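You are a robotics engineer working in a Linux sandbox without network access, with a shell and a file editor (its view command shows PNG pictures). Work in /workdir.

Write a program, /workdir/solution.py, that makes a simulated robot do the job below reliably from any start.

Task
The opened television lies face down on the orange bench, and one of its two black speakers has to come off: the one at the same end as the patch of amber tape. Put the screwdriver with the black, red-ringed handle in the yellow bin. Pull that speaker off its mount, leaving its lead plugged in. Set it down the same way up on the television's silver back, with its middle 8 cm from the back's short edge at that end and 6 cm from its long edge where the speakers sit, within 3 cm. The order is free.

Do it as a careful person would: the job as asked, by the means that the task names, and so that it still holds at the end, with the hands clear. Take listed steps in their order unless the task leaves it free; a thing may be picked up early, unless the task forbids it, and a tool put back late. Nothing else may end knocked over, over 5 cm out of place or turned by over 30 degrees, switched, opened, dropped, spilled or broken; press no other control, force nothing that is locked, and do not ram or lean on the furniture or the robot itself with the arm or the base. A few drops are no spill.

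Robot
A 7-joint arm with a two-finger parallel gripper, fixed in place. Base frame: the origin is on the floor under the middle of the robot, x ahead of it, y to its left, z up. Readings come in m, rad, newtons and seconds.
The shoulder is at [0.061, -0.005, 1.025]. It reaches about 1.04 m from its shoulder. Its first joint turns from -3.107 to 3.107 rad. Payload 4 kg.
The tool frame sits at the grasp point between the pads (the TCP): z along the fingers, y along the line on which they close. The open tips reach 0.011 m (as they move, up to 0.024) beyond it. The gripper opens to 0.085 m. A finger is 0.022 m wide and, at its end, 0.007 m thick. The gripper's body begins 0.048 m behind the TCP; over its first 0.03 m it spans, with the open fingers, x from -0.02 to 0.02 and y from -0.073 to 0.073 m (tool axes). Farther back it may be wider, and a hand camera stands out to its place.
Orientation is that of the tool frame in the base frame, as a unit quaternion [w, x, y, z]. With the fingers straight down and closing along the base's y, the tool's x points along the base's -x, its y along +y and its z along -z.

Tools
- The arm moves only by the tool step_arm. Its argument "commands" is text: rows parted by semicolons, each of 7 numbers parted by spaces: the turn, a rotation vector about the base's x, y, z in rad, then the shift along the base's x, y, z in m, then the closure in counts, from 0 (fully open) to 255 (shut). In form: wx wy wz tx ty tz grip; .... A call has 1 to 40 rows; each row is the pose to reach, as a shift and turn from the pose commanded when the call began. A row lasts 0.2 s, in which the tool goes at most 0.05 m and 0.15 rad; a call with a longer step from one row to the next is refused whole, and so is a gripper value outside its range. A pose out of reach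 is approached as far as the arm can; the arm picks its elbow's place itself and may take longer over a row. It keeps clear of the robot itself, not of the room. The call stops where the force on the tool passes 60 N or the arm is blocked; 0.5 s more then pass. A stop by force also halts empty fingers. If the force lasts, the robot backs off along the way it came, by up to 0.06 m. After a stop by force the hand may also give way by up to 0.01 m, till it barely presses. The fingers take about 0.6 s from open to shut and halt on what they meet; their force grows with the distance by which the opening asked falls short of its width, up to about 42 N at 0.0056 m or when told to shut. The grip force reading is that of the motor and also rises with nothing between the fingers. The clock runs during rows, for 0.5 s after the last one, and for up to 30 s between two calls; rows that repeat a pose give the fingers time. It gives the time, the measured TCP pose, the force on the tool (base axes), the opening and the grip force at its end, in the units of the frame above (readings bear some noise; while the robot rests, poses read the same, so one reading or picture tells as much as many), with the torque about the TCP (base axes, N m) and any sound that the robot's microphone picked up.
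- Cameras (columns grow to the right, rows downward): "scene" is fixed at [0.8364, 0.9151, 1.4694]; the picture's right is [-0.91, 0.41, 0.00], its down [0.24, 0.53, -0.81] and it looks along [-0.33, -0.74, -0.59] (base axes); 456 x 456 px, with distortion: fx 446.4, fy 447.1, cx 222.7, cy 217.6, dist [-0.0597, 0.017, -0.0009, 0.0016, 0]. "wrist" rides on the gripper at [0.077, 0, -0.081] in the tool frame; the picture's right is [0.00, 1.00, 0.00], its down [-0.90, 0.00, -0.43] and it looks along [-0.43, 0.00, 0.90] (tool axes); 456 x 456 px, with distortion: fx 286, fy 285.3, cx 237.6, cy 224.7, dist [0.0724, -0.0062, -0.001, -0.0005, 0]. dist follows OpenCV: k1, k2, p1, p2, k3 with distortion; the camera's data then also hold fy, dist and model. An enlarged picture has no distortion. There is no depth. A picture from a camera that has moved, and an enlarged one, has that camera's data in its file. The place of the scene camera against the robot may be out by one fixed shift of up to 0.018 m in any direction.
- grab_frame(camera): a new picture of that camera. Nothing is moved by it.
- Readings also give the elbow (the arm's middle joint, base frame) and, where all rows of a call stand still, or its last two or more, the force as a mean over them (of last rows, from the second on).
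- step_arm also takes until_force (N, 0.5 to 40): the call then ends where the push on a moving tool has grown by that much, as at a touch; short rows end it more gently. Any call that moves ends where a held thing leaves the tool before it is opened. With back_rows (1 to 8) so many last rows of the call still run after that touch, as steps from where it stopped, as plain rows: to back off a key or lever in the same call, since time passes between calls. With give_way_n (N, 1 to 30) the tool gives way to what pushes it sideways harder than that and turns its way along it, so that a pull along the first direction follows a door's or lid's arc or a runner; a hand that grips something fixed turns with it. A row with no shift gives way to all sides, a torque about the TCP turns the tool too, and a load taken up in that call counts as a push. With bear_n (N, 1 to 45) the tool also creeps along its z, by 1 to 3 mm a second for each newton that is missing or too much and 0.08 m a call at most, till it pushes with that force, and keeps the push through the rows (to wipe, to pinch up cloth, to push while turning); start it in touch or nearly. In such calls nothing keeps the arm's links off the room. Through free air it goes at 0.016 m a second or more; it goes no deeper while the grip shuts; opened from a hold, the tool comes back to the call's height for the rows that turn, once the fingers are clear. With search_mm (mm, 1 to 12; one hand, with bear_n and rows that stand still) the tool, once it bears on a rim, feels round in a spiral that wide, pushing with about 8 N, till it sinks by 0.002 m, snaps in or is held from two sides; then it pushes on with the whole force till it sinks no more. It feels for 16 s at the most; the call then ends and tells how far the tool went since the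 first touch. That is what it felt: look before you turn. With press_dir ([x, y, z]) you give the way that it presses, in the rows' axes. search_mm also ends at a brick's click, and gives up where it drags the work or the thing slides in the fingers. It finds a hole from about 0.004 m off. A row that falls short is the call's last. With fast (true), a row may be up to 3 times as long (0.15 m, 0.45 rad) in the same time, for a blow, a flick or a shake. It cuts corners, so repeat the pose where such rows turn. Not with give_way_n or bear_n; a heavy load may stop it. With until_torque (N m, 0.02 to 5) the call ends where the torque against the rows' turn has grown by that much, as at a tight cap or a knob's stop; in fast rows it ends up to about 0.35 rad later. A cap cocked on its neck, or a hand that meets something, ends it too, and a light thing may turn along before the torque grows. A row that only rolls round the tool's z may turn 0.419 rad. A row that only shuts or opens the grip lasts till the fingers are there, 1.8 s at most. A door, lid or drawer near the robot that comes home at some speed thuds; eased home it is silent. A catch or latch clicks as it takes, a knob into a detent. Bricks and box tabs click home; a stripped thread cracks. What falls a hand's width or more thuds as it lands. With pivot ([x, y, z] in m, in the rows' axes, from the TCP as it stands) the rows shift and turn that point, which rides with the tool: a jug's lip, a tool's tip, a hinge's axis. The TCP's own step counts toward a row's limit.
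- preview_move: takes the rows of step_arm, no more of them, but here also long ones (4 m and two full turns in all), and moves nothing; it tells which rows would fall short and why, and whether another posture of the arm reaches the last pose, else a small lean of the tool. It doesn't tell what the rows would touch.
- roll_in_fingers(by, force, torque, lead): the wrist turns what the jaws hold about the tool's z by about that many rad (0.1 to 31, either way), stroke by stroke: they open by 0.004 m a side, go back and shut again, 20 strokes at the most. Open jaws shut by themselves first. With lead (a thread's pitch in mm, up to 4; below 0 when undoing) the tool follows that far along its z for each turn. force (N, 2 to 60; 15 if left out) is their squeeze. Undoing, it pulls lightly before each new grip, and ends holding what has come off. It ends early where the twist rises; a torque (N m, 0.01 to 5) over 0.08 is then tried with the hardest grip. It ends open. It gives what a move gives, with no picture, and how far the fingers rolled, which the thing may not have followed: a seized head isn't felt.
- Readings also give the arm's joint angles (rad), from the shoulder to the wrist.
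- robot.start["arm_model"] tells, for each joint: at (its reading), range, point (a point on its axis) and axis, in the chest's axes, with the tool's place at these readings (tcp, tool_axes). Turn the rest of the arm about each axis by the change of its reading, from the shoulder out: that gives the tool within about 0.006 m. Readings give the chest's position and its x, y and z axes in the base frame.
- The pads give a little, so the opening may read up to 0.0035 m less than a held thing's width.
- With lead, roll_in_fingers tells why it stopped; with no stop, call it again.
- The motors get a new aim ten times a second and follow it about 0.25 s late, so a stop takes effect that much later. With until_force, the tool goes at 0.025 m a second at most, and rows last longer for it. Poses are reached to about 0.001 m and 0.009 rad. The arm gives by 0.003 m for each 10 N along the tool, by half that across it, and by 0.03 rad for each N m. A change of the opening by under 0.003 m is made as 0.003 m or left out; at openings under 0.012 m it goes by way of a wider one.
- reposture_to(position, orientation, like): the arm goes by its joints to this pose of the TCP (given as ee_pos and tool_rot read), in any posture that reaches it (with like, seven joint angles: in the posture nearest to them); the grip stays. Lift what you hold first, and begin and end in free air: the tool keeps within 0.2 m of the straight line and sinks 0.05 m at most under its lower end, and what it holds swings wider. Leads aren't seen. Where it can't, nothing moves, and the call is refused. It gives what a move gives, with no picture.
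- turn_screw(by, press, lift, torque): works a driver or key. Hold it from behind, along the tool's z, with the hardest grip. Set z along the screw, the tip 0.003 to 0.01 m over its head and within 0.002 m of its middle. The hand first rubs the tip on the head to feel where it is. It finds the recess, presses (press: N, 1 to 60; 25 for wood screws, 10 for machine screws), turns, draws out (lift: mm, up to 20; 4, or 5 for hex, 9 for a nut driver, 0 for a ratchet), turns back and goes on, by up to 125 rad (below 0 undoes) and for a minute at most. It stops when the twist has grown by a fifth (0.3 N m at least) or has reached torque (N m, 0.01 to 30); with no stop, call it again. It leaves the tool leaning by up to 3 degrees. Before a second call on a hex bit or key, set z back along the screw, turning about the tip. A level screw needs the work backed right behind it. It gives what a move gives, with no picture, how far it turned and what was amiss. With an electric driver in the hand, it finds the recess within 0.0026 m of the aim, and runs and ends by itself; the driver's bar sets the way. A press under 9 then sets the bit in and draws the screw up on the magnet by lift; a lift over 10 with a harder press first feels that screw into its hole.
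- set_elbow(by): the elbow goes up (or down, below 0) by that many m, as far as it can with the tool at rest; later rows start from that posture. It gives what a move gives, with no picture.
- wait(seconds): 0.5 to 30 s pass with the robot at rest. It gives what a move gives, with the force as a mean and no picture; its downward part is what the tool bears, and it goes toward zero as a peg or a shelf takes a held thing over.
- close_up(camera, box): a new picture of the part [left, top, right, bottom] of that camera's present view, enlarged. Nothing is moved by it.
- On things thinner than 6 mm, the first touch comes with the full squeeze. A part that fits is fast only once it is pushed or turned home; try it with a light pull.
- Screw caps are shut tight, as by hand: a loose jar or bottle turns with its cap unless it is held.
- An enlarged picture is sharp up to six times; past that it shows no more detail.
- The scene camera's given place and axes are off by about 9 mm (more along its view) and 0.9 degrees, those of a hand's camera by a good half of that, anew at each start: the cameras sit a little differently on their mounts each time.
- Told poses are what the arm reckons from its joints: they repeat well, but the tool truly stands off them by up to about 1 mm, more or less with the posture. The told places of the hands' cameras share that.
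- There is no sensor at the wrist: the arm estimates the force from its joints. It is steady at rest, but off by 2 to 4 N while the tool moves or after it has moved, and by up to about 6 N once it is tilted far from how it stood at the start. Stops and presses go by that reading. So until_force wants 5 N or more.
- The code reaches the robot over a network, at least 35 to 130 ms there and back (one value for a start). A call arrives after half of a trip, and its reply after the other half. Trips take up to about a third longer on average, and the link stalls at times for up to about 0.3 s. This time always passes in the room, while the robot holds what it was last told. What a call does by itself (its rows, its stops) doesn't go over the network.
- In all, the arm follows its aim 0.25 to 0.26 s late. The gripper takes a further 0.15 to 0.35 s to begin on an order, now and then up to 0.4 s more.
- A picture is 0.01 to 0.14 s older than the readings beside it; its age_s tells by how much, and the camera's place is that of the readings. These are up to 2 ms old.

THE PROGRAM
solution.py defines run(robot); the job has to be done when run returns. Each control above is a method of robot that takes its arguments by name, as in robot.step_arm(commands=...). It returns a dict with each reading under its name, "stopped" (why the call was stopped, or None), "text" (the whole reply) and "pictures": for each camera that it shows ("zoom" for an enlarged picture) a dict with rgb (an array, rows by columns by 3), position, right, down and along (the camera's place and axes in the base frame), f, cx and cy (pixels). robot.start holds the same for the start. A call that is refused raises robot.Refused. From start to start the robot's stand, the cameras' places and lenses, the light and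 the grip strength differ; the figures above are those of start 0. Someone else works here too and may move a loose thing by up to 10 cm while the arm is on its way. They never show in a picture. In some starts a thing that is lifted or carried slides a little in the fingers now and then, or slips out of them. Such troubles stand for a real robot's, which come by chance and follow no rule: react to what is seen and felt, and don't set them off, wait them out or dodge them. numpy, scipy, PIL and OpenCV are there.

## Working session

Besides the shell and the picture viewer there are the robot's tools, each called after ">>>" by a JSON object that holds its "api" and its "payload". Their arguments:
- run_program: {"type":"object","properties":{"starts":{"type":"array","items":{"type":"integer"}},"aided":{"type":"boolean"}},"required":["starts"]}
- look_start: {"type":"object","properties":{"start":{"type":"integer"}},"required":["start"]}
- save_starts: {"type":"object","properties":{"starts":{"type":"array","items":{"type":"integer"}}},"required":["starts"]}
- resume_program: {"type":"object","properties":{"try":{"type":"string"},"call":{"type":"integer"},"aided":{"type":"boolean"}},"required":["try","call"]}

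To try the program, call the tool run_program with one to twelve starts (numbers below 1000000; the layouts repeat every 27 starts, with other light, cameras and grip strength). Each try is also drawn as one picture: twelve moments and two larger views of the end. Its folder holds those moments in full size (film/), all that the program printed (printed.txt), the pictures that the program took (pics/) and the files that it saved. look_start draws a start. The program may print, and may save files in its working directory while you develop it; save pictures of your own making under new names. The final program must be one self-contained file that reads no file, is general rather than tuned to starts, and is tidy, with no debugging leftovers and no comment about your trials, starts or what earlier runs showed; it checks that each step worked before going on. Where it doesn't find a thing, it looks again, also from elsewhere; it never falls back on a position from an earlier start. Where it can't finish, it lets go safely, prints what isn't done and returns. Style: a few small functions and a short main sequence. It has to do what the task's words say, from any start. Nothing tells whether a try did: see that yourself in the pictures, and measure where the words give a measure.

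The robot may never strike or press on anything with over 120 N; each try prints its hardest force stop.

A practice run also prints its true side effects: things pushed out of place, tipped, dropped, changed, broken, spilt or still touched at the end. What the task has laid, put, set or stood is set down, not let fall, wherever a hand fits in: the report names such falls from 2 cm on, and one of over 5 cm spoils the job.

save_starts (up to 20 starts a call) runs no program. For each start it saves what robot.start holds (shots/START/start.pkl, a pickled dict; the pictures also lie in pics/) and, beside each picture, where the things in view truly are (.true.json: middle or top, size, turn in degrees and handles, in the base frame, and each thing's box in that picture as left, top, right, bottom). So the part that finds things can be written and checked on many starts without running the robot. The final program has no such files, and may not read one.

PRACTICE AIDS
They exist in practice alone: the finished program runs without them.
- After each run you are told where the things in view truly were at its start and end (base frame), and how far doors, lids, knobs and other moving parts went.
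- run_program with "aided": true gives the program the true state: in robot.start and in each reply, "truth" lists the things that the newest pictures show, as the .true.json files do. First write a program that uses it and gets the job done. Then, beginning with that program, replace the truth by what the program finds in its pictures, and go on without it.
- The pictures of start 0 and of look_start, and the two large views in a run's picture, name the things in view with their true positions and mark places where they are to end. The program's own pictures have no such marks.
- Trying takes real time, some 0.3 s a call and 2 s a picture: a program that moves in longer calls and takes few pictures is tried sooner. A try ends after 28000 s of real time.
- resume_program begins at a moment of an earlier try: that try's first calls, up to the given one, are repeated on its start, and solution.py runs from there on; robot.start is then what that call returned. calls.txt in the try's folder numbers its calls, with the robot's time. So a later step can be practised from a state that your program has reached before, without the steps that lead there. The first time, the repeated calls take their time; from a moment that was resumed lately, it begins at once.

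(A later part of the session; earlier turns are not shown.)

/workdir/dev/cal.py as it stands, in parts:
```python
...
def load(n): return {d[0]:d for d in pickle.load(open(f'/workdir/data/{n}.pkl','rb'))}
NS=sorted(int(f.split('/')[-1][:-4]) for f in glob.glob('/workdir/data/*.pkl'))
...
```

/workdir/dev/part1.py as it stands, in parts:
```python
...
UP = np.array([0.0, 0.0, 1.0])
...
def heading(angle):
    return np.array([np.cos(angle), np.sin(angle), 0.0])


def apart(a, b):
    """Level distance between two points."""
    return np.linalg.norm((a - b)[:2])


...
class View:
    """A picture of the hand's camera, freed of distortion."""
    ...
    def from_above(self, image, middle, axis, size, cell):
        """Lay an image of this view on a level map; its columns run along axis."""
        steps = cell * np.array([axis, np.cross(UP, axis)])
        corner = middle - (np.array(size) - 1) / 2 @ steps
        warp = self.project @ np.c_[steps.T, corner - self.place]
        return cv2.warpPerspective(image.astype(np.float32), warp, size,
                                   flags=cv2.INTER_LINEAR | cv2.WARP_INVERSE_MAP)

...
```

```bash
cd /workdir && cat solution.py && echo ------- && cat dev/cal.py | head -60 && echo ---- && cat dev/t1.py && echo ---- && cat dev/t2.py
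```

```text
import numpy as np, cv2, json, pickle
from scipy.spatial.transform import Rotation as Rot
def rot_of(r):
    w,x,y,z=r['tool_rot']; return Rot.from_quat([x,y,z,w])
def down(yaw=0.,pitch=0.):
    return Rot.from_euler('z',np.radians(yaw))*Rot.from_euler('y',np.pi+np.radians(pitch))
def brief(r):
    extra=[l for l in r['text'].split('\n') if not l.startswith(('time','ee_pos','tool_rot','force:','ft_torque','finger_','joint angles','elbow','chest','joints allow'))]
    return f"t={r['time']} p={r['ee_pos']} F={r['force']} T={r['ft_torque']} gap={r['finger_gap']} ff={r['finger_force']} q={np.round(r['joint angles'],2).tolist()} stop={r['stopped']} {extra}"
class Arm:
    def __init__(s,robot):
        s.r=robot; s.last=robot.start; s.p=np.array(robot.start['ee_pos']); s.R=rot_of(robot.start); s.g=0
    def sync(s):
        s.p=np.array(s.last['ee_pos']); s.R=rot_of(s.last)
    def post(s,p,yaw,pitch=0):
        az=np.arctan2(p[1],p[0]); R=down(yaw,pitch); x,y,z,w=R.as_quat()
        s.last=s.r.reposture_to(position=list(map(float,p)),orientation=[w,x,y,z],like=[az,0.3,0,1.4,0,1.4,np.radians(yaw-180)-az])
        s.sync(); log('post',brief(s.last))
    def go(s,p=None,R=None,g=None,step=0.04,hold=1,**kw):
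        p=s.p if p is None else np.array(p,float); R=s.R if R is None else R; g=s.g if g is None else g
        d=p-s.p; w=(R*s.R.inv()).as_rotvec()
        n=max(1,int(np.ceil(max(np.linalg.norm(d)/step,np.linalg.norm(w)/0.13))))
        rows=[np.r_[w*k/n,d*k/n] for k in list(range(1,n+1))+[n]*hold]
        s.last=s.r.step_arm(commands=';'.join(' '.join(f'{v:.5f}' for v in r)+f' {int(g)}' for r in rows),**kw)
        s.g=g
        if s.last['stopped'] or 'out of reach' in s.last['text']: s.sync()
        else: s.p,s.R=p,R
        log('go',np.round(p,4),brief(s.last))
        return s.last
    def zoom(s,P,half):
        c=s.r.grab_frame(camera='wrist')['pictures']['wrist']
        d=np.array(P)-c['position']; u=c['cx']+c['f']*(d@c['right'])/(d@c['along']); v=c['cy']+c['f']*(d@c['down'])/(d@c['along'])
        u=np.clip(u,half,456-half); v=np.clip(v,half,456-half)
        return s.r.close_up(camera='wrist',box=[int(u-half),int(v-half),int(u+half),int(v+half)])
def thing(r,name):
    return next((t for t in r['truth'] if t['name']==name),None)
def log(*a):
    with open('log.txt','a') as f: print(*a,file=f)
SD,SP,TV,BN='black cross-head screwdriver','right speaker','opened television','salvage bin'
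def run(robot):
    a=Arm(robot)
    S={}; D=[]
    def upd(r):
        for n in (SD,SP,TV,BN,'tin lid','amber tape'):
            t=thing(r,n)
            if t:
                S[n]=t
                if 'yaw' in t: log('   ',n,t['centre'],t['yaw'],t['tilt'],t['foot_top_z'])
    def keep(tag,r,c):
        upd(r); D.append((tag,dict(r['pictures'][c]),a.last['ee_pos'],a.last['tool_rot'],dict(S)))
    def pics(tag,c='wrist'):
        keep(tag,robot.grab_frame(camera=c),c)
    keep('start',robot.start,'wrist')
    P=lambda n: np.array(S[n]['centre'])
    tilt=Rot.from_euler('y',np.radians(-20))
    a.post([0.47,-0.15,1.2],180,20); pics('s1')
    a.go([0.47,0.1,1.2]); pics('s2')
    a.go([0.47,0.35,1.2]); pics('s3')
    a.go([0.47,0.3,1.15],tilt*down(270)); pics('s4')
    def over(p,yaw,h,g=None):
        R=down(yaw); a.go(p+[0,0,h]-R.apply([0.06,0,-0.081]),R,g=g)
    over(P(SP),185,0.22); pics('sp185'); keep('sp185z',robot.close_up(camera='wrist',box=[138,20,338,220]),'zoom')
    def handle():
        y=S[SD]['yaw']+180; return P(SD)+0.02*np.array([np.cos(np.radians(y)),np.sin(np.radians(y)),0]),y+180
    over(handle()[0],210,0.25); pics('sd0')
    for k in range(3):
        h,y=handle()
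        a.go([h[0],h[1],0.90],down(y),g=125); pics('sd1')
        if np.linalg.norm(handle()[0]-h)<0.003: break
    a.go([h[0],h[1],h[2]+0.017])
    a.go(g=255,hold=1)
    a.go([h[0],h[1],0.92]); pics('sdheld')
    bn=P(BN)
    a.go([bn[0],bn[1]+0.02,0.98],down(270)); pics('bin')
    bn=P(BN)
    a.go([bn[0],bn[1]+0.02,0.83],down(270+S[BN]['yaw']))
    a.go([bn[0],bn[1]+0.02,0.80],until_force=6,step=0.004)
    a.go(g=165)
    a.go([bn[0],bn[1],0.97]); pics('inbin')
    sp=P(SP)
    over(sp,275,0.22,135); pics('sp275')
    a.go([sp[0],sp[1],0.89])
    a.go([sp[0],sp[1],0.835],step=0.02)
    a.go([sp[0],sp[1],0.82],step=0.004,until_force=6)
    a.go(a.p+[0,0,0.003])
    a.go(g=255)
    a.go([sp[0],sp[1],0.855],step=0.002); pics('spheld')
    goal=sp+[0.049,-0.059,0]
    a.go([goal[0],goal[1],0.855],step=0.02)
    a.go([goal[0],goal[1],0.815],until_force=6,step=0.004)
    a.go(g=135)
    a.go([goal[0],goal[1],0.9])
    over(goal,275,0.22); pics('end275')
    over(goal,185,0.22); pics('end185');keep('end185z',robot.close_up(camera='wrist',box=[138,20,338,220]),'zoom')
    pickle.dump(D,open('data.pkl','wb'))
-------
import pickle,glob,cv2,numpy as np,itertools,time
from scipy.spatial.transform import Rotation as Rot
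from scipy.optimize import least_squares
def load(n): return {d[0]:d for d in pickle.load(open(f'/workdir/data/{n}.pkl','rb'))}
NS=sorted(int(f.split('/')[-1][:-4]) for f in glob.glob('/workdir/data/*.pkl'))
class View:
    def __init__(s,pic,fix=np.zeros(7)):
        told=np.array([pic['right'],pic['down'],pic['along']])
        s.axes=Rot.from_rotvec(fix[:3]).as_matrix()@told
        s.place=pic['position']+fix[3:6]@told
        k=1+fix[6]
        s.lens=np.array([[pic['f']*k,0,pic['cx']],[0,pic.get('fy',pic['f'])*k,pic['cy']],[0,0,1]])
        s.dist=np.array(pic.get('dist',np.zeros(5)),float); s.rgb=pic['rgb']
    def rays(s,px):
        n=cv2.undistortPoints(np.asarray(px,float).reshape(-1,1,2),s.lens,s.dist)[:,0]
        r=np.c_[n,np.ones(len(n))]@s.axes
        return r/np.linalg.norm(r,axis=1,keepdims=True)
    def on_level(s,px,z):
        r=s.rays(px); return s.place+r*((z-s.place[2])/r[:,2])[:,None]
    def pixels(s,P):
        c=(np.asarray(P,float).reshape(-1,3)-s.place)@s.axes.T
        x,y=c[:,0]/c[:,2],c[:,1]/c[:,2]; k1,k2,p1,p2,k3=s.dist; r=x*x+y*y; g=1+r*(k1+r*(k2+r*k3))
        return np.c_[s.lens[0,0]*(x*g+2*p1*x*y+p2*(r+2*x*x))+s.lens[0,2],s.lens[1,1]*(y*g+p1*(r+2*y*y)+2*p2*x*y)+s.lens[1,2]]
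def calibrate(pics,fprior=0.01,verbose=False):
    sift=cv2.SIFT_create(contrastThreshold=0.015,enable_precise_upscale=True); mask=np.zeros((456,456),np.uint8); mask[:265]=255
    F=[sift.detectAndCompute(cv2.cvtColor(p['rgb'],cv2.COLOR_RGB2GRAY),mask) for p in pics]
    pairs=[]
    for i,j in itertools.combinations(range(len(pics)),2):
        m=[a for a,b in cv2.BFMatcher().knnMatch(F[i][1],F[j][1],k=2) if a.distance<0.75*b.distance]
        if m: pairs.append([i,j,np.array([F[i][0][a.queryIdx].pt for a in m]),np.array([F[j][0][a.trainIdx].pt for a in m])])
    def miss(fix):
        V=[View(p,fix) for p in pics]; out=[]
        for i,j,a,b in pairs:
            ra,rb=V[i].rays(a),V[j].rays(b); base=V[j].place-V[i].place
            na,nb=np.cross(base,ra),np.cross(base,rb)
            out.append(np.sum(na*rb,1)/np.sqrt(np.sum(na*na,1)+np.sum(nb*nb,1)))
        return np.concatenate(out)
    prior=np.array([.005]*3+[.003]*3+[fprior])
    fix=np.zeros(7)
    for sc in (0.02,0.006,0.003):
        fix=least_squares(lambda x:np.r_[np.tanh(miss(x*prior)/sc),x],fix/prior).x*prior
    r=miss(fix)
    if verbose: print([(i,j,len(a)) for i,j,a,b in pairs],'inl',(abs(r)<0.003).sum(),'med',np.median(abs(r)).round(5))
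    return fix
def amber(rgb):
    h=cv2.cvtColor(rgb,cv2.COLOR_RGB2HSV); return h
if __name__=='__main__':
  for n in NS:
    D=load(n); t=time.time()
    fix=calibrate([D[k][1] for k in ('start','s1','s2','s3','s4')],verbose=n<12)
    t=time.time()-t
    fix2=calibrate([D[k][1] for k in ('start','s1','s2','s3','s4','sp185','sd0','sd1')])
    out=[]
    for fx in (np.zeros(7),fix,fix2):
      for k in ('sp185z','sp185'):
        v=View(D[k][1],fx); sp=np.array(D[k][4]['right speaker']['centre']); u=np.array([-.0872,.9962,0]); w=np.array([.9962,.0872,0])
        g=cv2.GaussianBlur(cv2.cvtColor(v.rgb,cv2.COLOR_RGB2GRAY).astype(np.float32),(0,0),1)
        P=[]
        for sg in (-1,1):
            c=v.pixels(sp+sg*0.038*u+0.001*w+[0,0,0.006])[0].round().astype(int); R=int(v.lens[0,0]/0.21*0.006)
----
import sys,time; sys.path.insert(0,'/workdir/dev')
from cal import load,NS,pickle
from part1 import *
FIX={}
for n in NS:
    D=load(n); t=time.time()
    V=[View(D[k][1]) for k in ('start','s1','s2','s3','s4')]
    fix=FIX[n]=calibrate(V)
    for v in V: v.correct(fix)
    t1=time.time(); b=find_back(V); tv=D['s3'][4]['opened television']
    print(n,'%.1f %.1f'%(t1-t,time.time()-t1),b and (np.round((b.place-tv['centre'])*1e3,1),round(np.degrees(np.arctan2(b.axis[1],b.axis[0])),2)))
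pickle.dump(FIX,open('dev/fix.pkl','wb'))
----
import sys,time,io,contextlib; sys.path.insert(0,'/workdir/dev')
from cal import load,NS,pickle
from part1 import *
FIX=pickle.load(open('dev/fix.pkl','rb'))
for n in NS:
    D=load(n); o=[]
    for k in ('s1','s2','sd0','sd1','sdheld','inbin','sp185z'):
        if k[-1]=='z': continue
        s=find_screwdriver(View(D[k][1],FIX[n])); t=D[k][4]['black cross-head screwdriver']
        o.append('None' if s is None else '%s %.0f'%(np.round((s.place+0.063*s.axis-t['centre'])*1e3).astype(int),np.degrees(np.arctan2(s.axis[1],s.axis[0]))-t['yaw']))
    print(n,*o,sep=' | ')
for n in NS:
    D=load(n); print(n,end=' ')
    for k in ('s1','bin','inbin'):
        s=find_bin(View(D[k][1],FIX[n]),0.855); t=D[k][4]['salvage bin']
        print('None' if s is None else '%s %.0f'%(np.round((s.place-t['centre'])[:2]*1e3).astype(int),np.degrees(np.arctan2(s.axis[1],s.axis[0]))),end=' | ')
    print()
```

```bash
cd /workdir && cat dev/mont.py && ls runs | tail -30 && python3 - <<'E'
import sys; sys.path.insert(0,'dev')
from cal import *
from PIL import Image
ims=[]
for n in (10,17,24):
    D=load(n)
    ims.append(np.hstack([D[k][1]['rgb'] for k in ('sp275','end275','sp185','sd1')]))
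Image.fromarray(np.vstack(ims)).save('dev/m0.png')
E
```

```text
import sys,cv2,numpy as np
def mont(files,out,cols=4,scale=1.0):
    ims=[]
    for f in files:
        im=cv2.imread(f) if isinstance(f,str) else f
        if scale!=1: im=cv2.resize(im,None,fx=scale,fy=scale,interpolation=cv2.INTER_CUBIC if scale>1 else cv2.INTER_AREA)
        ims.append(im)
    h=max(i.shape[0] for i in ims);w=max(i.shape[1] for i in ims)
    rows=(len(ims)+cols-1)//cols
    M=np.zeros((rows*h,cols*w,3),np.uint8)
    for k,im in enumerate(ims):
        M[k//cols*h:k//cols*h+im.shape[0],k%cols*w:k%cols*w+im.shape[1]]=im
    cv2.imwrite(out,M)
if __name__=='__main__':
    mont(sys.argv[4:],sys.argv[1],int(sys.argv[2]),float(sys.argv[3]))
003_start0
004_start0
005_start0
006_start1
006_start2
006_start3
006_start4
006_start5
006_start6
006_start7
006_start8
008_start10
009_start11
009_start12
009_start13
009_start14
009_start17
009_start19
009_start20
009_start24
009_start25
009_start29
```

View /workdir/dev/m0.png

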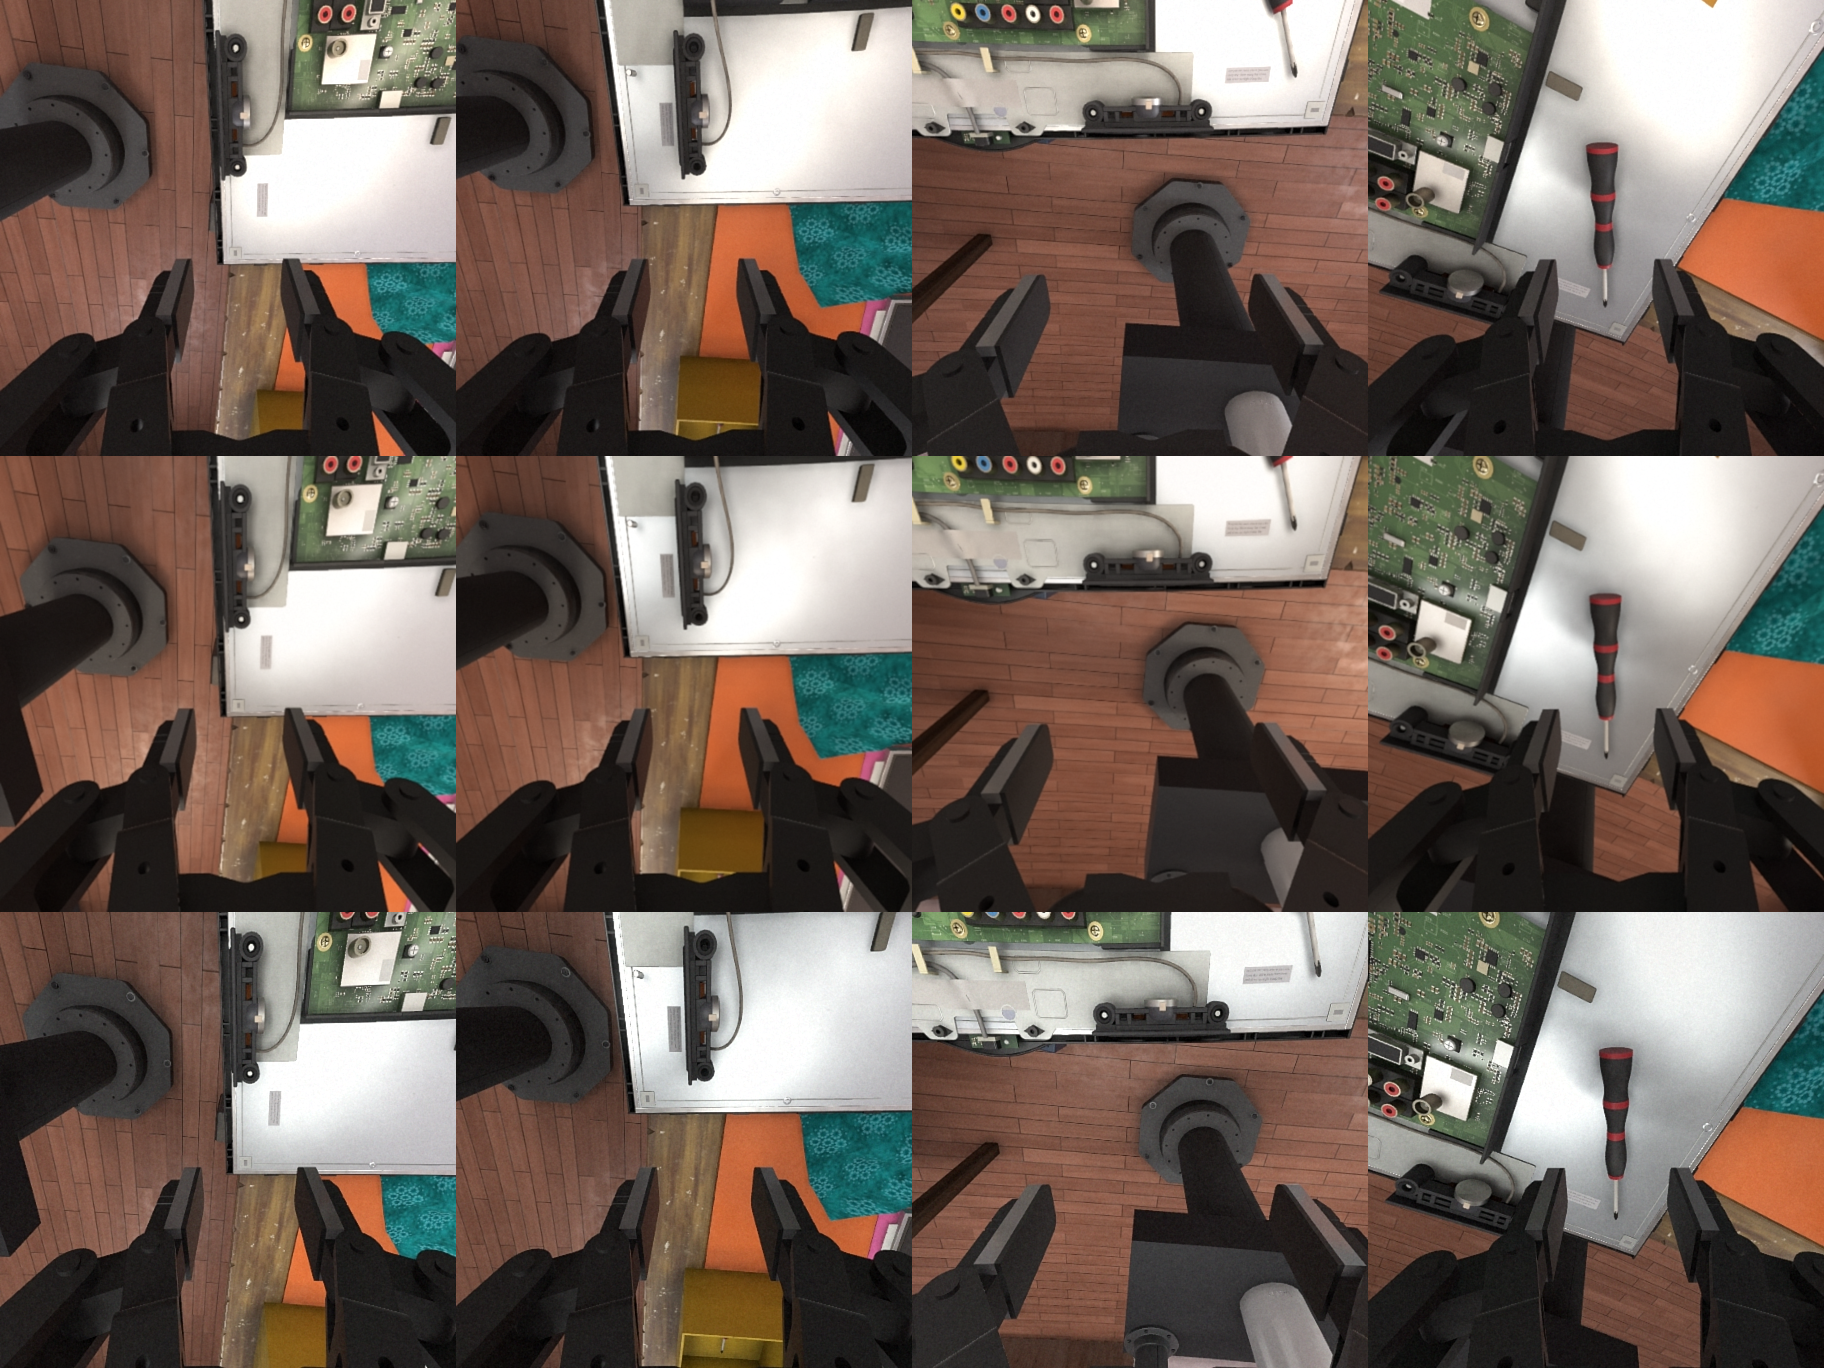

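```bash
cd /workdir && cat > dev/t3.py <<'E'
import sys,time; sys.path.insert(0,'/workdir/dev')
from cal import load,NS,pickle
from part1 import *
FIX=pickle.load(open('dev/fix.pkl','rb'))
rows=[]
for n in (10,11,14,17,24):
    D=load(n); ims=[]
    for k in ('sp275','sp185','end275','end185'):
        v=View(D[k][1],FIX[n]); t=D[k][4]['right speaker']
        c=np.array(t['centre']); c[2]=0.825
        a=np.radians(t['yaw'])
        if n==10: print(t)
        ims.append(v.from_above(v.rgb,c,heading(a),(440,200),0.0003)[::-1])
    rows.append(np.hstack(ims))
cv2.imwrite('dev/m0.png',np.vstack(rows)[...,::-1].clip(0,255).astype(np.uint8))
E
python3 dev/t3.py
```

```text
{'name': 'right speaker', 'centre': [0.501, 0.207, 0.813], 'size': [0.094, 0.022, 0.025], 'yaw': -85.0, 'tilt': 0, 'foot_top_z': [0.801, 0.826]}
{'name': 'right speaker', 'centre': [0.501, 0.207, 0.813], 'size': [0.094, 0.022, 0.025], 'yaw': -85.0, 'tilt': 0, 'foot_top_z': [0.801, 0.826]}
{'name': 'right speaker', 'centre': [0.551, 0.148, 0.812], 'size': [0.094, 0.022, 0.025], 'yaw': -83.0, 'tilt': 1, 'foot_top_z': [0.799, 0.826]}
{'name': 'right speaker', 'centre': [0.551, 0.148, 0.812], 'size': [0.094, 0.022, 0.025], 'yaw': -83.0, 'tilt': 1, 'foot_top_z': [0.799, 0.826]}
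```

View /workdir/dev/m0.png

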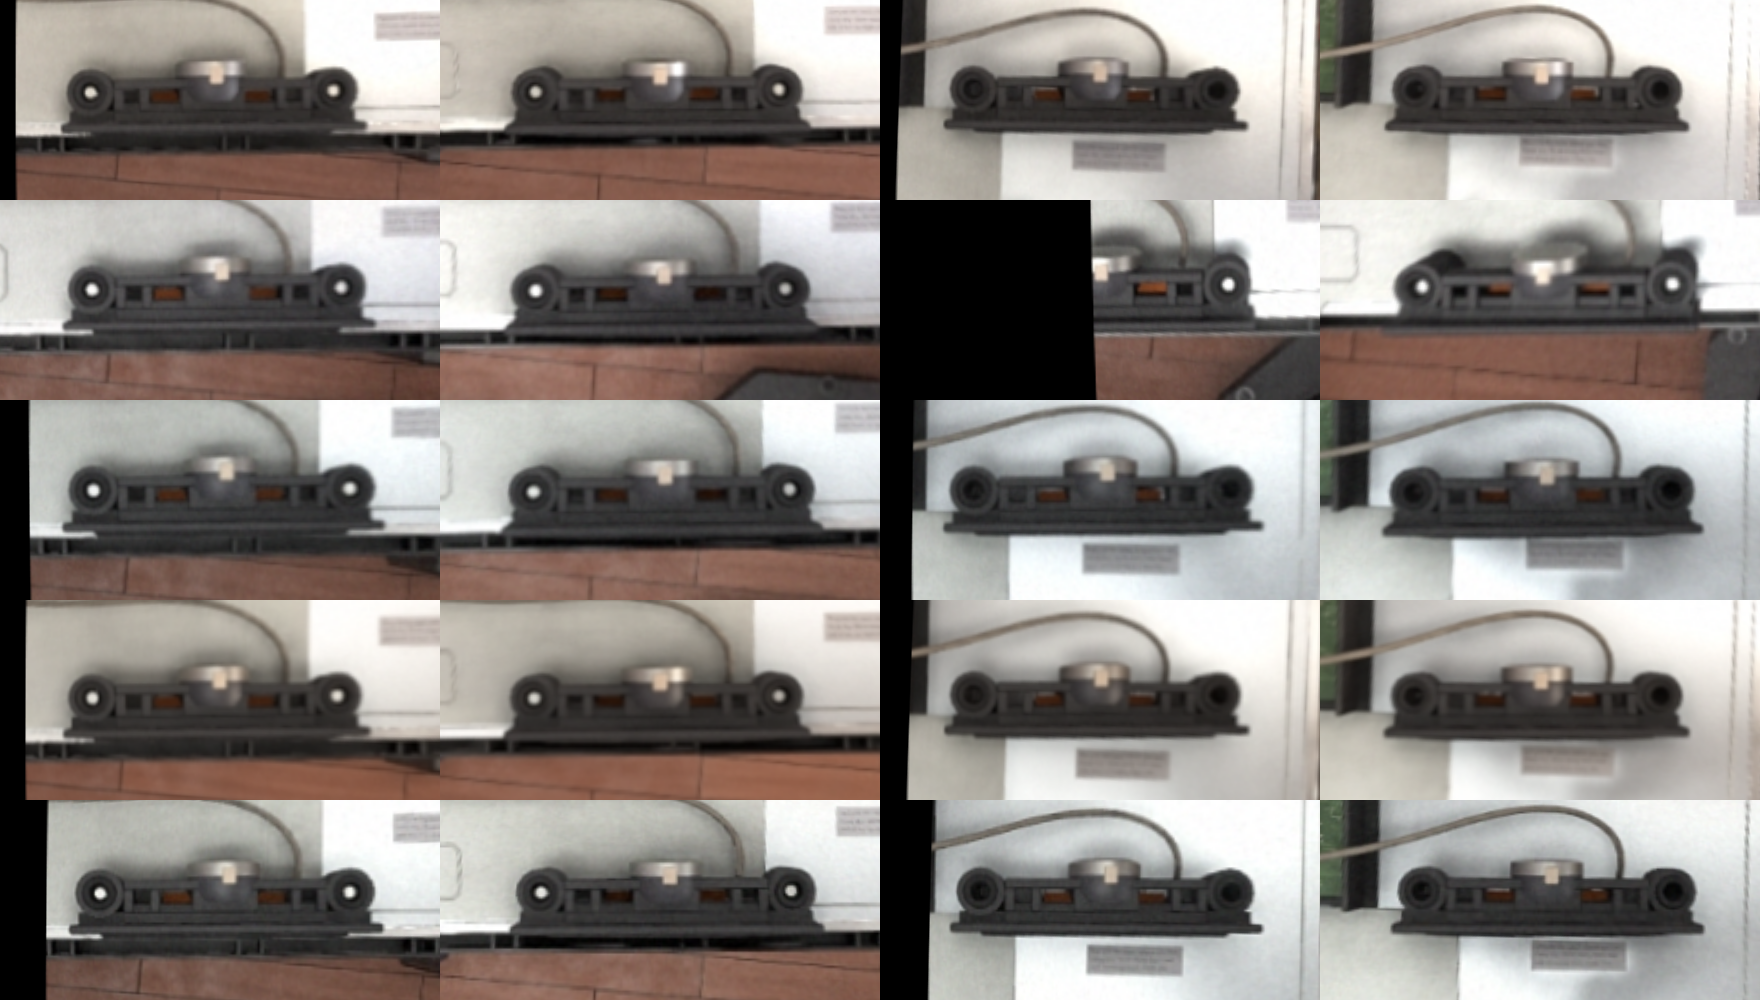

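```bash
cd /workdir && cat > dev/t4.py <<'E'
import sys,time; sys.path.insert(0,'/workdir/dev')
from cal import load,NS,pickle
from part1 import *
FIX=pickle.load(open('dev/fix.pkl','rb'))

def speaker_pattern():
    """How light an upright speaker looks from above, by mm, and where that is certain."""
    x, y = np.abs(np.arange(-53, 54)), np.arange(-17, 18)[:, None]
    grommets = np.hypot(x - 37.5, y - 1.5)
    dark = (x <= 47) & (y < -7) | (x <= 44) & (y < -3) | (x <= 31) & (y <= 6) | (grommets < 7.3)
    tag = (x <= 2) & (y > 3)
    return np.float32(~dark | tag), np.float32((y >= -10) & (grommets > 3.5))

def find_speaker(view, level):
    """An upright speaker under the camera; its magnet lies to the left of the axis."""
    pattern, certain = speaker_pattern()
    light = np.minimum(view.val, 0.5)
    def match(angle, middle, size):
        axis = heading(angle)
        top = view.from_above(light, middle, axis, size, 0.001)
        scores = np.nan_to_num(cv2.matchTemplate(top, pattern, cv2.TM_CCOEFF_NORMED, mask=certain), posinf=0)
        scores[view.from_above(view.clear,middle,axis,scores.shape[::-1],0.001)<0.5]=0
        _, score, _, at = cv2.minMaxLoc(scores)
        x, y = 0.001 * (at - (np.array(scores.shape[::-1]) - 1) / 2)
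        return score, angle, middle + x * axis + y * np.cross(UP, axis)
    below = np.array([*view.place[:2], level])
    allm=sorted((match(a, below, (267, 195)) for a in np.radians(np.arange(0, 360, 4))), key=lambda m: -m[0])
    _, angle, place = allm[0]
    second=next(m for m in allm if apart(m[2],place)>0.01 or np.cos(m[1]-angle)<0.9)
    score, angle, place = max((match(angle + a, place, (115, 43)) for a in np.radians(np.arange(-3, 3.1, 0.5))), key=lambda m: m[0])
    return score, angle, place, second[0]
for n in NS:
    D=load(n); o=[]
    for k in ('sp275','sp185','end275','end185','sd0','sd1','inbin'):
        v=View(D[k][1],FIX[n]); t=D[k][4]['right speaker']; t0=time.time()
        s,a,p,s2=find_speaker(v,0.824)
        o.append('%.2f/%.2f %s %.1f'%(s,s2,np.round((p-t['centre'])[:2]*1e3,1),(np.degrees(a)-t['yaw']+180)%360-180))
    print(n,*o,'%.2fs'%(time.time()-t0),sep=' | ')
E
python3 dev/t4.py
```

```text
10 | 0.91/0.82 [-0.1  2. ] 0.0 | 0.90/0.82 [0.7 0.5] 0.5 | 0.89/0.87 [ 0.8 -0.2] -0.5 | 0.86/0.85 [ 1.1 -1.1] -0.5 | 0.68/0.64 [86.3  0.8] -97.0 | 0.67/0.65 [96.8  3.3] -95.0 | 0.59/0.58 [ 123.8 -397.4] -3.0 | 1.53s
11 | 0.92/0.79 [1.4 0.9] 0.5 | 0.91/0.74 [ 0.9 -0.7] 1.0 | 0.77/0.69 [ -3.7 -92.2] 1.5 | 0.82/0.73 [  -1.3 -100.6] 1.0 | 0.65/0.64 [109.5 -54.7] 113.5 | 0.64/0.64 [109.5 -55.1] 113.5 | 0.53/0.53 [ 174.8 -305.9] -96.0 | 1.49s
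12 | 0.89/0.82 [-0.4  0.8] 0.5 | 0.92/0.83 [0.2 0.1] 0.5 | 0.91/0.89 [-0.1  0.3] 0.0 | 0.92/0.90 [-0.4 -0.6] -0.5 | 0.69/0.68 [103.9 -63.6] -62.5 | 0.68/0.67 [110.5 -59.4] -63.0 | 0.71/0.69 [  67.7 -393.9] -176.5 | 1.49s
13 | 0.92/0.79 [ 0.8 -0.1] 0.0 | 0.90/0.69 [-0.1 -1.7] 0.5 | 0.91/0.90 [ 0.6 -1.2] 0.0 | 0.89/0.88 [-5.6 -2.9] -179.5 | 0.72/0.71 [104.4 -64.3] -63.0 | 0.75/0.74 [110.9 -61.4] -62.5 | 0.75/0.73 [  94.8 -359.1] 84.0 | 1.52s
14 | 0.93/0.79 [ 1.9 -0.6] 0.0 | 0.93/0.84 [ 1.3 -0.6] 0.5 | 0.93/0.91 [ 0.5 -0.8] 0.0 | 0.94/0.90 [ 0.9 -1.6] 0.0 | 0.67/0.67 [111.2 -60.6] -62.5 | 0.68/0.68 [111.2 -60.8] -62.5 | 0.71/0.69 [  95.1 -358.9] 83.0 | 1.50s
17 | 0.91/0.84 [-1.4  0.7] 0.0 | 0.91/0.83 [-0.7  0.5] 0.5 | 0.88/0.86 [-0.1 -0.4] 0.0 | 0.88/0.86 [-1.4 -0.9] -0.5 | 0.66/0.66 [83.3 -0.1] -98.5 | 0.65/0.65 [110.3 -58.7] -62.5 | 0.74/0.72 [ 122.2 -397.3] -5.0 | 1.46s
19 | 0.91/0.83 [-1.4  2.2] 0.0 | 0.91/0.83 [-1.1  0.8] 1.0 | 0.88/0.85 [-1.4  0.1] -0.5 | 0.86/0.85 [-1.2 -0.9] -0.5 | 0.63/0.63 [109.3 -58.7] -62.5 | 0.64/0.63 [110.6 -57.7] -62.5 | 0.58/0.57 [ 121.5 -396.7] -2.5 | 1.48s
20 | 0.88/0.79 [-0.1  0. ] 0.5 | 0.92/0.83 [ 1.3 -1.1] 0.5 | 0.87/0.84 [ 0.9 -2.5] 0.5 | 0.90/0.87 [ 0.5 -2.9] 0.0 | 0.62/0.62 [108.7 -56. ] 113.5 | 0.64/0.64 [112.6 -60.5] -62.5 | 0.60/0.58 [ 124.9 -397.1] -3.5 | 1.42s
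24 | 0.93/0.80 [ 0.2 -1.8] 0.0 | 0.94/0.83 [ 0.9 -2. ] 0.5 | 0.91/0.89 [ 0.9 -2.3] -0.5 | 0.92/0.90 [ 1.  -3.3] -0.5 | 0.68/0.67 [104.7 -65.5] -63.0 | 0.68/0.68 [110.2 -61.6] -63.0 | 0.74/0.70 [  95.5 -360. ] 83.0 | 1.46s
25 | 0.94/0.72 [0.9 0.2] 0.0 | 0.94/0.78 [ 1.7 -0.5] 0.5 | 0.92/0.90 [ 0.9 -0.1] -0.5 | 0.92/0.91 [ 2.1 -1.6] -0.5 | 0.67/0.66 [112.  -60.8] -62.5 | 0.72/0.71 [112.5 -60.7] -62.5 | 0.70/0.67 [  94.3 -356.3] 88.0 | 1.48s
29 | 0.89/0.83 [-2.  -0.6] -0.5 | 0.90/0.83 [-1.9 -1.7] 0.5 | 0.90/0.88 [-1.6 -2. ] -0.5 | 0.90/0.88 [-1.5 -3.3] -0.5 | 0.65/0.64 [109.8 -61.2] -62.0 | 0.66/0.65 [109.5 -61.1] -62.5 | 0.73/0.71 [  68.5 -397.2] 179.5 | 1.41s
```

```bash
cd /workdir && cat > dev/t4.py <<'E'
import sys,time; sys.path.insert(0,'/workdir/dev')
from cal import load,NS,pickle
from part1 import *
FIX=pickle.load(open('dev/fix.pkl','rb'))
SG=float(sys.argv[1])
def speaker_pattern():
    """How light an upright speaker looks from above, by mm; its face is left out."""
    x, y = np.abs(np.arange(-52, 53)), np.arange(-9, 16)[:, None]
    grommets = np.hypot(x - 37.5, y - 1.7) < 7.3
    dark = (x <= 47) & (y < -6) | (x <= 43) & (y < -3) | (x <= 31) & (y <= 6) | grommets
    light = np.float32(~dark | (x <= 2) & (y > 3))
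    light[(x<=8)&(y>3)&(light==0)]=0.4
    return cv2.GaussianBlur(light,(0,0),0.7)
def detail(im):
    return im-cv2.blur(im,(int(SG),1))
def find_speaker(view, level):
    """An upright speaker under the camera; its magnet lies to the left of the axis."""
    pattern = detail(speaker_pattern())
    light = np.minimum(view.val, 0.55)
    def match(angle, middle, size):
        axis = heading(angle)
        top = detail(view.from_above(light, middle, axis, size, 0.001))
        scores = cv2.matchTemplate(top, pattern, cv2.TM_CCOEFF_NORMED)
        _, score, _, at = cv2.minMaxLoc(scores)
        x, y = 0.001 * (at - (np.array(scores.shape[::-1]) - 1) / 2 - (0,3))
        return score, angle, middle + x * axis + y * np.cross(UP, axis)
    below = np.array([*view.place[:2], level])
    allm=sorted((match(a, below, (267, 195)) for a in np.radians(np.arange(0, 360, 3))), key=lambda m: -m[0])
    _, angle, place = allm[0]
    second=next(m for m in allm if apart(m[2],place)>0.01 or np.cos(m[1]-angle)<0.9)
    score, angle, place = max((match(angle + a, place, (145, 43)) for a in np.radians(np.arange(-3, 3.1, 0.5))), key=lambda m: m[0])
    return score, angle, place, second[0]
for n in NS:
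    D=load(n); o=[]
    for k in ('sp275','sp185','end275','end185','sd0','sd1','inbin'):
        v=View(D[k][1],FIX[n]); t=D[k][4]['right speaker']; t0=time.time()
        s,a,p,s2=find_speaker(v,0.824)
        o.append('%.2f/%.2f %s %.1f'%(s,s2,np.round((p-t['centre'])[:2]*1e3,1),(np.degrees(a)-t['yaw']+180)%360-180))
    print(n,*o,'%.2fs'%(time.time()-t0),sep=' | ')
E
python3 dev/t4.py 21
```

```text
10 | 0.20/1.00 [ 35.6 106.5] -152.0 | 0.08/1.00 [ 88.8 -24.3] 154.0 | 0.14/1.00 [ 17.1 101.4] -145.0 | 0.04/1.00 [ 78.  -68.1] 170.5 | 0.03/1.00 [202.6 -75.7] -164.0 | 0.03/1.00 [212.3   1.2] -146.0 | 0.22/1.00 [ 137.8 -290.5] 100.0 | 0.41s
11 | 0.25/1.00 [-10.4  93.5] 115.0 | 0.08/1.00 [83.3 33.4] -164.0 | 0.13/1.00 [11.3 27.8] -65.0 | 0.08/1.00 [ 141.1 -129.5] 163.0 | 0.03/1.00 [224.  -97.5] -164.0 | 0.06/1.00 [252.2 -37.9] -179.0 | 0.23/1.00 [ 144.5 -277.9] 109.0 | 0.40s
12 | 0.03/1.00 [ 1.8 69. ] -95.0 | 0.03/1.00 [ 74.6 -65.8] 172.0 | 0.07/1.00 [-12.7  83.5] -120.0 | 0.14/1.00 [81.6  2. ] 153.0 | 0.03/1.00 [191.  -63.4] -164.0 | 0.11/1.00 [223.2 -17. ] -173.0 | 0.12/0.98 [  87.4 -295.1] -74.0 | 0.43s
13 | 0.07/1.00 [48.4 87. ] -107.0 | 0.07/1.00 [90.4 25.6] -149.0 | 0.15/1.00 [-39.7  90.9] -56.0 | 0.12/0.91 [91.9 34.8] -143.0 | 0.04/1.00 [212.1 -78.3] -170.0 | 0.28/1.00 [225.4  33.9] 88.0 | 0.05/1.00 [ 129.3 -291.4] -110.0 | 0.35s
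14 | 0.06/1.00 [34.7 81.7] -110.0 | 0.25/1.00 [101.7 -14. ] 124.0 | 0.08/1.00 [-6.1 87.2] -126.0 | 0.02/1.00 [ 78.9 -83. ] 168.0 | 0.02/1.00 [117.7  66.1] -143.0 | 0.15/1.00 [227.7 -13.7] -179.0 | 0.26/1.00 [ 101.1 -286. ] 115.0 | 0.46s
17 | 0.11/1.00 [20.6 87.3] -119.0 | 0.04/1.00 [72.  -1.6] 172.0 | 0.08/1.00 [-2.2 88.1] -127.0 | 0.23/1.00 [ 94.7 -25.1] 131.0 | 0.16/1.00 [196.  -31.3] 169.0 | 0.07/1.00 [240.5 -41.8] -176.0 | 0.23/0.98 [  87.4 -272.1] -35.0 | 0.51s
19 | 0.12/1.00 [-2.1 89.9] -122.0 | 0.09/0.98 [ 82.4 -62. ] 163.0 | 0.33/1.00 [-44.9  90.8] 142.0 | 0.13/1.00 [79.9 -1.1] 154.0 | 0.15/1.00 [191.5 -26.9] 172.0 | 0.01/1.00 [246.9 -55. ] -179.0 | 0.22/1.00 [ 142.  -293.2] 100.0 | 0.40s
20 | 0.09/1.00 [-28.3  77. ] -74.0 | 0.02/1.00 [ 65.2 105.2] -170.0 | 0.22/1.00 [ 7.2 84.4] 105.0 | 0.05/1.00 [ 84. -73.] 168.0 | 0.14/1.00 [190.6 -22.7] 178.0 | 0.14/1.00 [255.7 -44.7] 172.0 | 0.25/0.97 [ 112.3 -281.7] 112.0 | 0.40s
24 | 0.25/1.00 [-8.5 77.2] 111.5 | 0.00/1.00 [66.8 -3.5] -176.0 | 0.25/1.00 [-10.3  78.1] 113.5 | 0.03/1.00 [65.5  3.3] 171.0 | 0.23/1.00 [203.2 -37. ] 148.0 | 0.07/1.00 [217.8 -17.6] -170.0 | 0.11/1.00 [ 165.3 -301.3] -116.0 | 0.35s
25 | 0.00/1.00 [-96.6  75.4] 85.0 | 0.07/1.00 [ 80.3 -67.6] 166.0 | 0.09/1.00 [-2.1 85.3] -121.0 | 0.12/1.00 [ 83.6 -42.7] 158.0 | 0.04/1.00 [134.   45.2] -143.0 | 0.03/1.00 [230.5 -39. ] -164.0 | 0.23/0.96 [ 156.3 -275. ] -149.0 | 0.34s
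29 | 0.07/1.00 [69.4 80.8] -107.0 | 0.12/0.98 [91.5 41.9] -134.0 | 0.12/1.00 [21.6 98.9] -147.0 | 0.19/1.00 [90.8 -9.4] 138.0 | 0.01/1.00 [207.2 -95. ] -164.0 | 0.04/1.00 [227.9 -36.6] -167.0 | 0.26/1.00 [  98.  -284.1] 116.5 | 0.32s
```

```bash
cd /workdir && python3 - <<'E'
s=open('dev/t4.py').read()
s=s.replace("scores = cv2.matchTemplate(top, pattern, cv2.TM_CCOEFF_NORMED)","""power = cv2.matchTemplate(top ** 2 + 2e-4, np.ones_like(pattern), cv2.TM_CCORR)
        scores = cv2.matchTemplate(top, pattern, cv2.TM_CCORR) / np.sqrt(power * (pattern ** 2).sum())""")
open('dev/t4.py','w').write(s)
E
python3 dev/t4.py 21; python3 dev/t4.py 41
```

```text
10 | 0.59/0.55 [-0.2  3. ] 0.5 | 0.57/0.53 [-0.4  1.4] 1.0 | 0.58/0.50 [-0.3  0.7] -1.5 | 0.54/0.47 [-1.  -0.3] -2.5 | 0.52/0.47 [165.3  50.4] -74.0 | 0.52/0.51 [225.2  31.3] -86.0 | 0.49/0.47 [ 197.6 -269. ] -176.5 | 0.41s
11 | 0.66/0.50 [0.5 0.8] 0.5 | 0.65/0.50 [0.8 0.2] 1.0 | 0.52/0.49 [-13.8  44.4] -11.0 | 0.49/0.48 [157.6 -44. ] -107.0 | 0.60/0.56 [ 72.8 -36. ] 19.5 | 0.53/0.50 [ 91.7 -35.2] 166.0 | 0.49/0.48 [  72.8 -396. ] 165.0 | 0.42s
12 | 0.67/0.52 [-0.4  0.8] 0.5 | 0.68/0.53 [-0.8  0. ] 0.5 | 0.71/0.57 [-1.2  1.2] 0.0 | 0.70/0.57 [-0.5  0.4] 0.0 | 0.56/0.55 [ 70.5 -36.4] 18.5 | 0.50/0.50 [ 90.9 -35.1] 165.5 | 0.49/0.49 [ 193.8 -272.6] -175.0 | 0.45s
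13 | 0.70/0.51 [-0.2 -0.2] 0.5 | 0.68/0.53 [-1.2 -0.8] 0.5 | 0.65/0.53 [ 0.5 -0.2] 0.0 | 0.63/0.53 [-0.6 -2.4] -1.0 | 0.51/0.50 [168.9  48.2] -77.5 | 0.51/0.51 [224.1  42.6] -78.5 | 0.51/0.48 [ 195.7 -267.2] -175.5 | 0.63s
14 | 0.68/0.51 [ 0.9 -0.7] 0.0 | 0.66/0.53 [ 0.3 -0.7] 0.5 | 0.76/0.60 [ 1.5 -0.7] -0.5 | 0.76/0.60 [ 0.8 -0.6] 0.0 | 0.60/0.54 [ 73.4 -35.7] 16.5 | 0.53/0.51 [ 81.9 -37.1] 175.0 | 0.49/0.49 [  68.  -395.9] 161.5 | 0.41s
17 | 0.65/0.51 [-1.5  1.7] 0.0 | 0.64/0.50 [-1.7  0.4] 0.5 | 0.61/0.49 [-1.2  0.4] -1.0 | 0.57/0.49 [-1.5  0.1] -0.5 | 0.51/0.49 [161.9  49.1] -74.5 | 0.51/0.51 [226.9  27.6] 121.0 | 0.48/0.48 [  61.  -270.8] -15.5 | 0.41s
19 | 0.67/0.52 [-2.4  2.1] 0.5 | 0.62/0.50 [-2.2  1.7] 1.0 | 0.63/0.50 [-2.5  1. ] -1.0 | 0.57/0.51 [-2.4  1. ] -0.5 | 0.55/0.54 [ 69.9 -35.2] 19.5 | 0.51/0.50 [221.3  36. ] -81.0 | 0.49/0.49 [ 165.9 -270.7] -174.5 | 0.43s
20 | 0.58/0.56 [-0.1  0. ] 0.5 | 0.64/0.53 [ 0.3 -1.2] 0.5 | 0.58/0.50 [-0.3 -0.6] 0.5 | 0.61/0.48 [ 0.4 -1.9] 0.0 | 0.58/0.55 [ 71.5 -38.6] 17.5 | 0.52/0.50 [ 91.8 -36.2] 166.0 | 0.49/0.48 [  70.7 -396.2] 163.5 | 0.44s
24 | 0.71/0.54 [ 0.2 -1.8] 0.0 | 0.71/0.52 [-0.1 -2.1] 0.5 | 0.71/0.54 [-0.2 -1.4] -0.5 | 0.71/0.54 [ 0.9 -2.3] -0.5 | 0.57/0.55 [ 71.9 -38.5] 19.5 | 0.52/0.50 [ 89.4 -37.5] 166.5 | 0.49/0.49 [ 193.4 -394.8] 16.0 | 0.44s
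25 | 0.68/0.52 [0.9 0.2] 0.0 | 0.67/0.51 [ 1.7 -0.5] 0.0 | 0.72/0.58 [ 0.9 -0.1] -0.5 | 0.72/0.56 [ 2.1 -1.6] -1.5 | 0.58/0.56 [ 72.6 -36.5] 20.0 | 0.54/0.50 [ 86.5 -37.1] 171.5 | 0.51/0.49 [ 193.6 -393.1] 14.5 | 0.41s
29 | 0.63/0.51 [-3.  -0.7] 0.0 | 0.64/0.50 [-2.9 -1.8] 0.5 | 0.63/0.52 [-1.7 -1. ] -0.5 | 0.62/0.51 [-2.6 -2.4] -1.0 | 0.52/0.51 [ 67.6 -39.1] -168.0 | 0.51/0.51 [222.2  29.8] -84.5 | 0.50/0.50 [  69.1 -397.8] 165.0 | 0.42s
10 | 0.74/0.66 [-0.1  2. ] 0.0 | 0.69/0.61 [-0.3  0.4] 0.5 | 0.74/0.69 [0.7 0.8] -0.5 | 0.69/0.62 [ 0.  -0.2] -0.5 | 0.57/0.55 [164.7  51.3] -72.0 | 0.58/0.57 [224.9  35. ] -82.0 | 0.53/0.53 [ 200.6 -268.7] 178.5 | 0.40s
11 | 0.76/0.64 [1.4 0.9] 0.0 | 0.72/0.62 [ 0.9 -0.7] 0.5 | 0.57/0.56 [ 61.6 -38.1] -142.0 | 0.53/0.56 [ -35.5 -100.9] -113.0 | 0.57/0.56 [ 75.7 -35.9] 15.5 | 0.58/0.56 [238.9  25.9] 115.5 | 0.52/0.50 [  79.8 -395.9] 175.0 | 0.61s
12 | 0.73/0.65 [-1.4  0.7] 0.5 | 0.74/0.63 [0.2 0.1] 0.0 | 0.79/0.71 [-1.1  0.2] -0.5 | 0.79/0.72 [-0.4 -0.6] -1.0 | 0.59/0.56 [ 81.1 -22.5] -82.0 | 0.57/0.56 [227.9  23.8] 115.0 | 0.54/0.52 [ 197.8 -272.7] 178.0 | 0.51s
13 | 0.78/0.70 [-0.2 -0.2] 0.0 | 0.74/0.67 [-0.1 -1.7] 0.0 | 0.77/0.71 [ 0.5 -1.2] -0.5 | 0.74/0.70 [-0.6 -2.3] -0.5 | 0.57/0.55 [166.9  52.8] -71.0 | 0.58/0.57 [223.3  45.9] -72.0 | 0.56/0.54 [ 199.9 -267.4] 178.0 | 0.40s
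14 | 0.76/0.66 [ 0.9 -0.7] 0.0 | 0.73/0.61 [ 1.3 -0.6] 0.0 | 0.82/0.74 [ 0.5 -0.8] 0.0 | 0.82/0.73 [ 0.8 -0.6] 0.0 | 0.55/0.54 [ 74.4 -35.3] 15.5 | 0.57/0.57 [214.8  49.2] -62.0 | 0.53/0.52 [  77.8 -395.9] 178.0 | 0.40s
17 | 0.73/0.66 [-1.4  0.7] 0.0 | 0.72/0.63 [-1.7  0.4] 0.5 | 0.73/0.67 [-1.2  0.4] -0.5 | 0.71/0.64 [-1.4 -0.9] -1.0 | 0.57/0.55 [ 82.7 -20.4] -82.0 | 0.57/0.56 [228.1  24.8] 115.5 | 0.56/0.53 [ 195.2 -269.7] -179.0 | 0.39s
19 | 0.75/0.66 [-2.4  2.1] 0.0 | 0.70/0.59 [-2.1  0.7] 0.5 | 0.74/0.67 [-2.6  1. ] -0.5 | 0.70/0.62 [-2.3  0. ] -1.0 | 0.57/0.56 [ 68.6 -36.6] -168.5 | 0.58/0.57 [214.1  51. ] -62.0 | 0.52/0.52 [  42.  -362.5] -127.0 | 0.42s
20 | 0.75/0.65 [-0.1  0. ] 0.0 | 0.74/0.62 [ 0.3 -1.2] 0.5 | 0.75/0.70 [-0.2 -1.6] 0.0 | 0.74/0.67 [ 0.5 -2.9] -0.5 | 0.55/0.55 [ 76.5 -38.3] -176.0 | 0.57/0.57 [221.1  47.7] -64.5 | 0.52/0.50 [ 199.2 -268.2] -179.0 | 0.43s
24 | 0.74/0.66 [ 0.2 -1.8] 0.0 | 0.76/0.63 [ 0.9 -2. ] 0.0 | 0.78/0.69 [-0.1 -2.4] -0.5 | 0.79/0.70 [ 1.  -3.3] -1.0 | 0.59/0.55 [ 80.5 -23.9] -82.0 | 0.57/0.55 [227.5  21.6] 114.5 | 0.54/0.54 [ 186.5 -395.9] 6.0 | 0.41s
25 | 0.77/0.69 [0.9 0.2] 0.0 | 0.74/0.62 [ 1.7 -0.5] 0.0 | 0.80/0.73 [ 0.9 -0.1] -0.5 | 0.80/0.72 [ 2.1 -1.6] -1.0 | 0.55/0.54 [ 75.3 -35.6] 16.0 | 0.58/0.57 [202.  -50.8] -164.0 | 0.53/0.53 [ 186.3 -394.9] 3.5 | 0.42s
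29 | 0.71/0.64 [-2.7 -1.7] -0.5 | 0.70/0.62 [-1.9 -1.7] 0.5 | 0.77/0.71 [-1.6 -2. ] -0.5 | 0.76/0.70 [-1.6 -2.3] -1.0 | 0.56/0.55 [86.3 -7.1] -94.0 | 0.57/0.57 [221.5  32.7] -81.0 | 0.55/0.54 [ 195.3 -274.3] 179.5 | 0.46s
```

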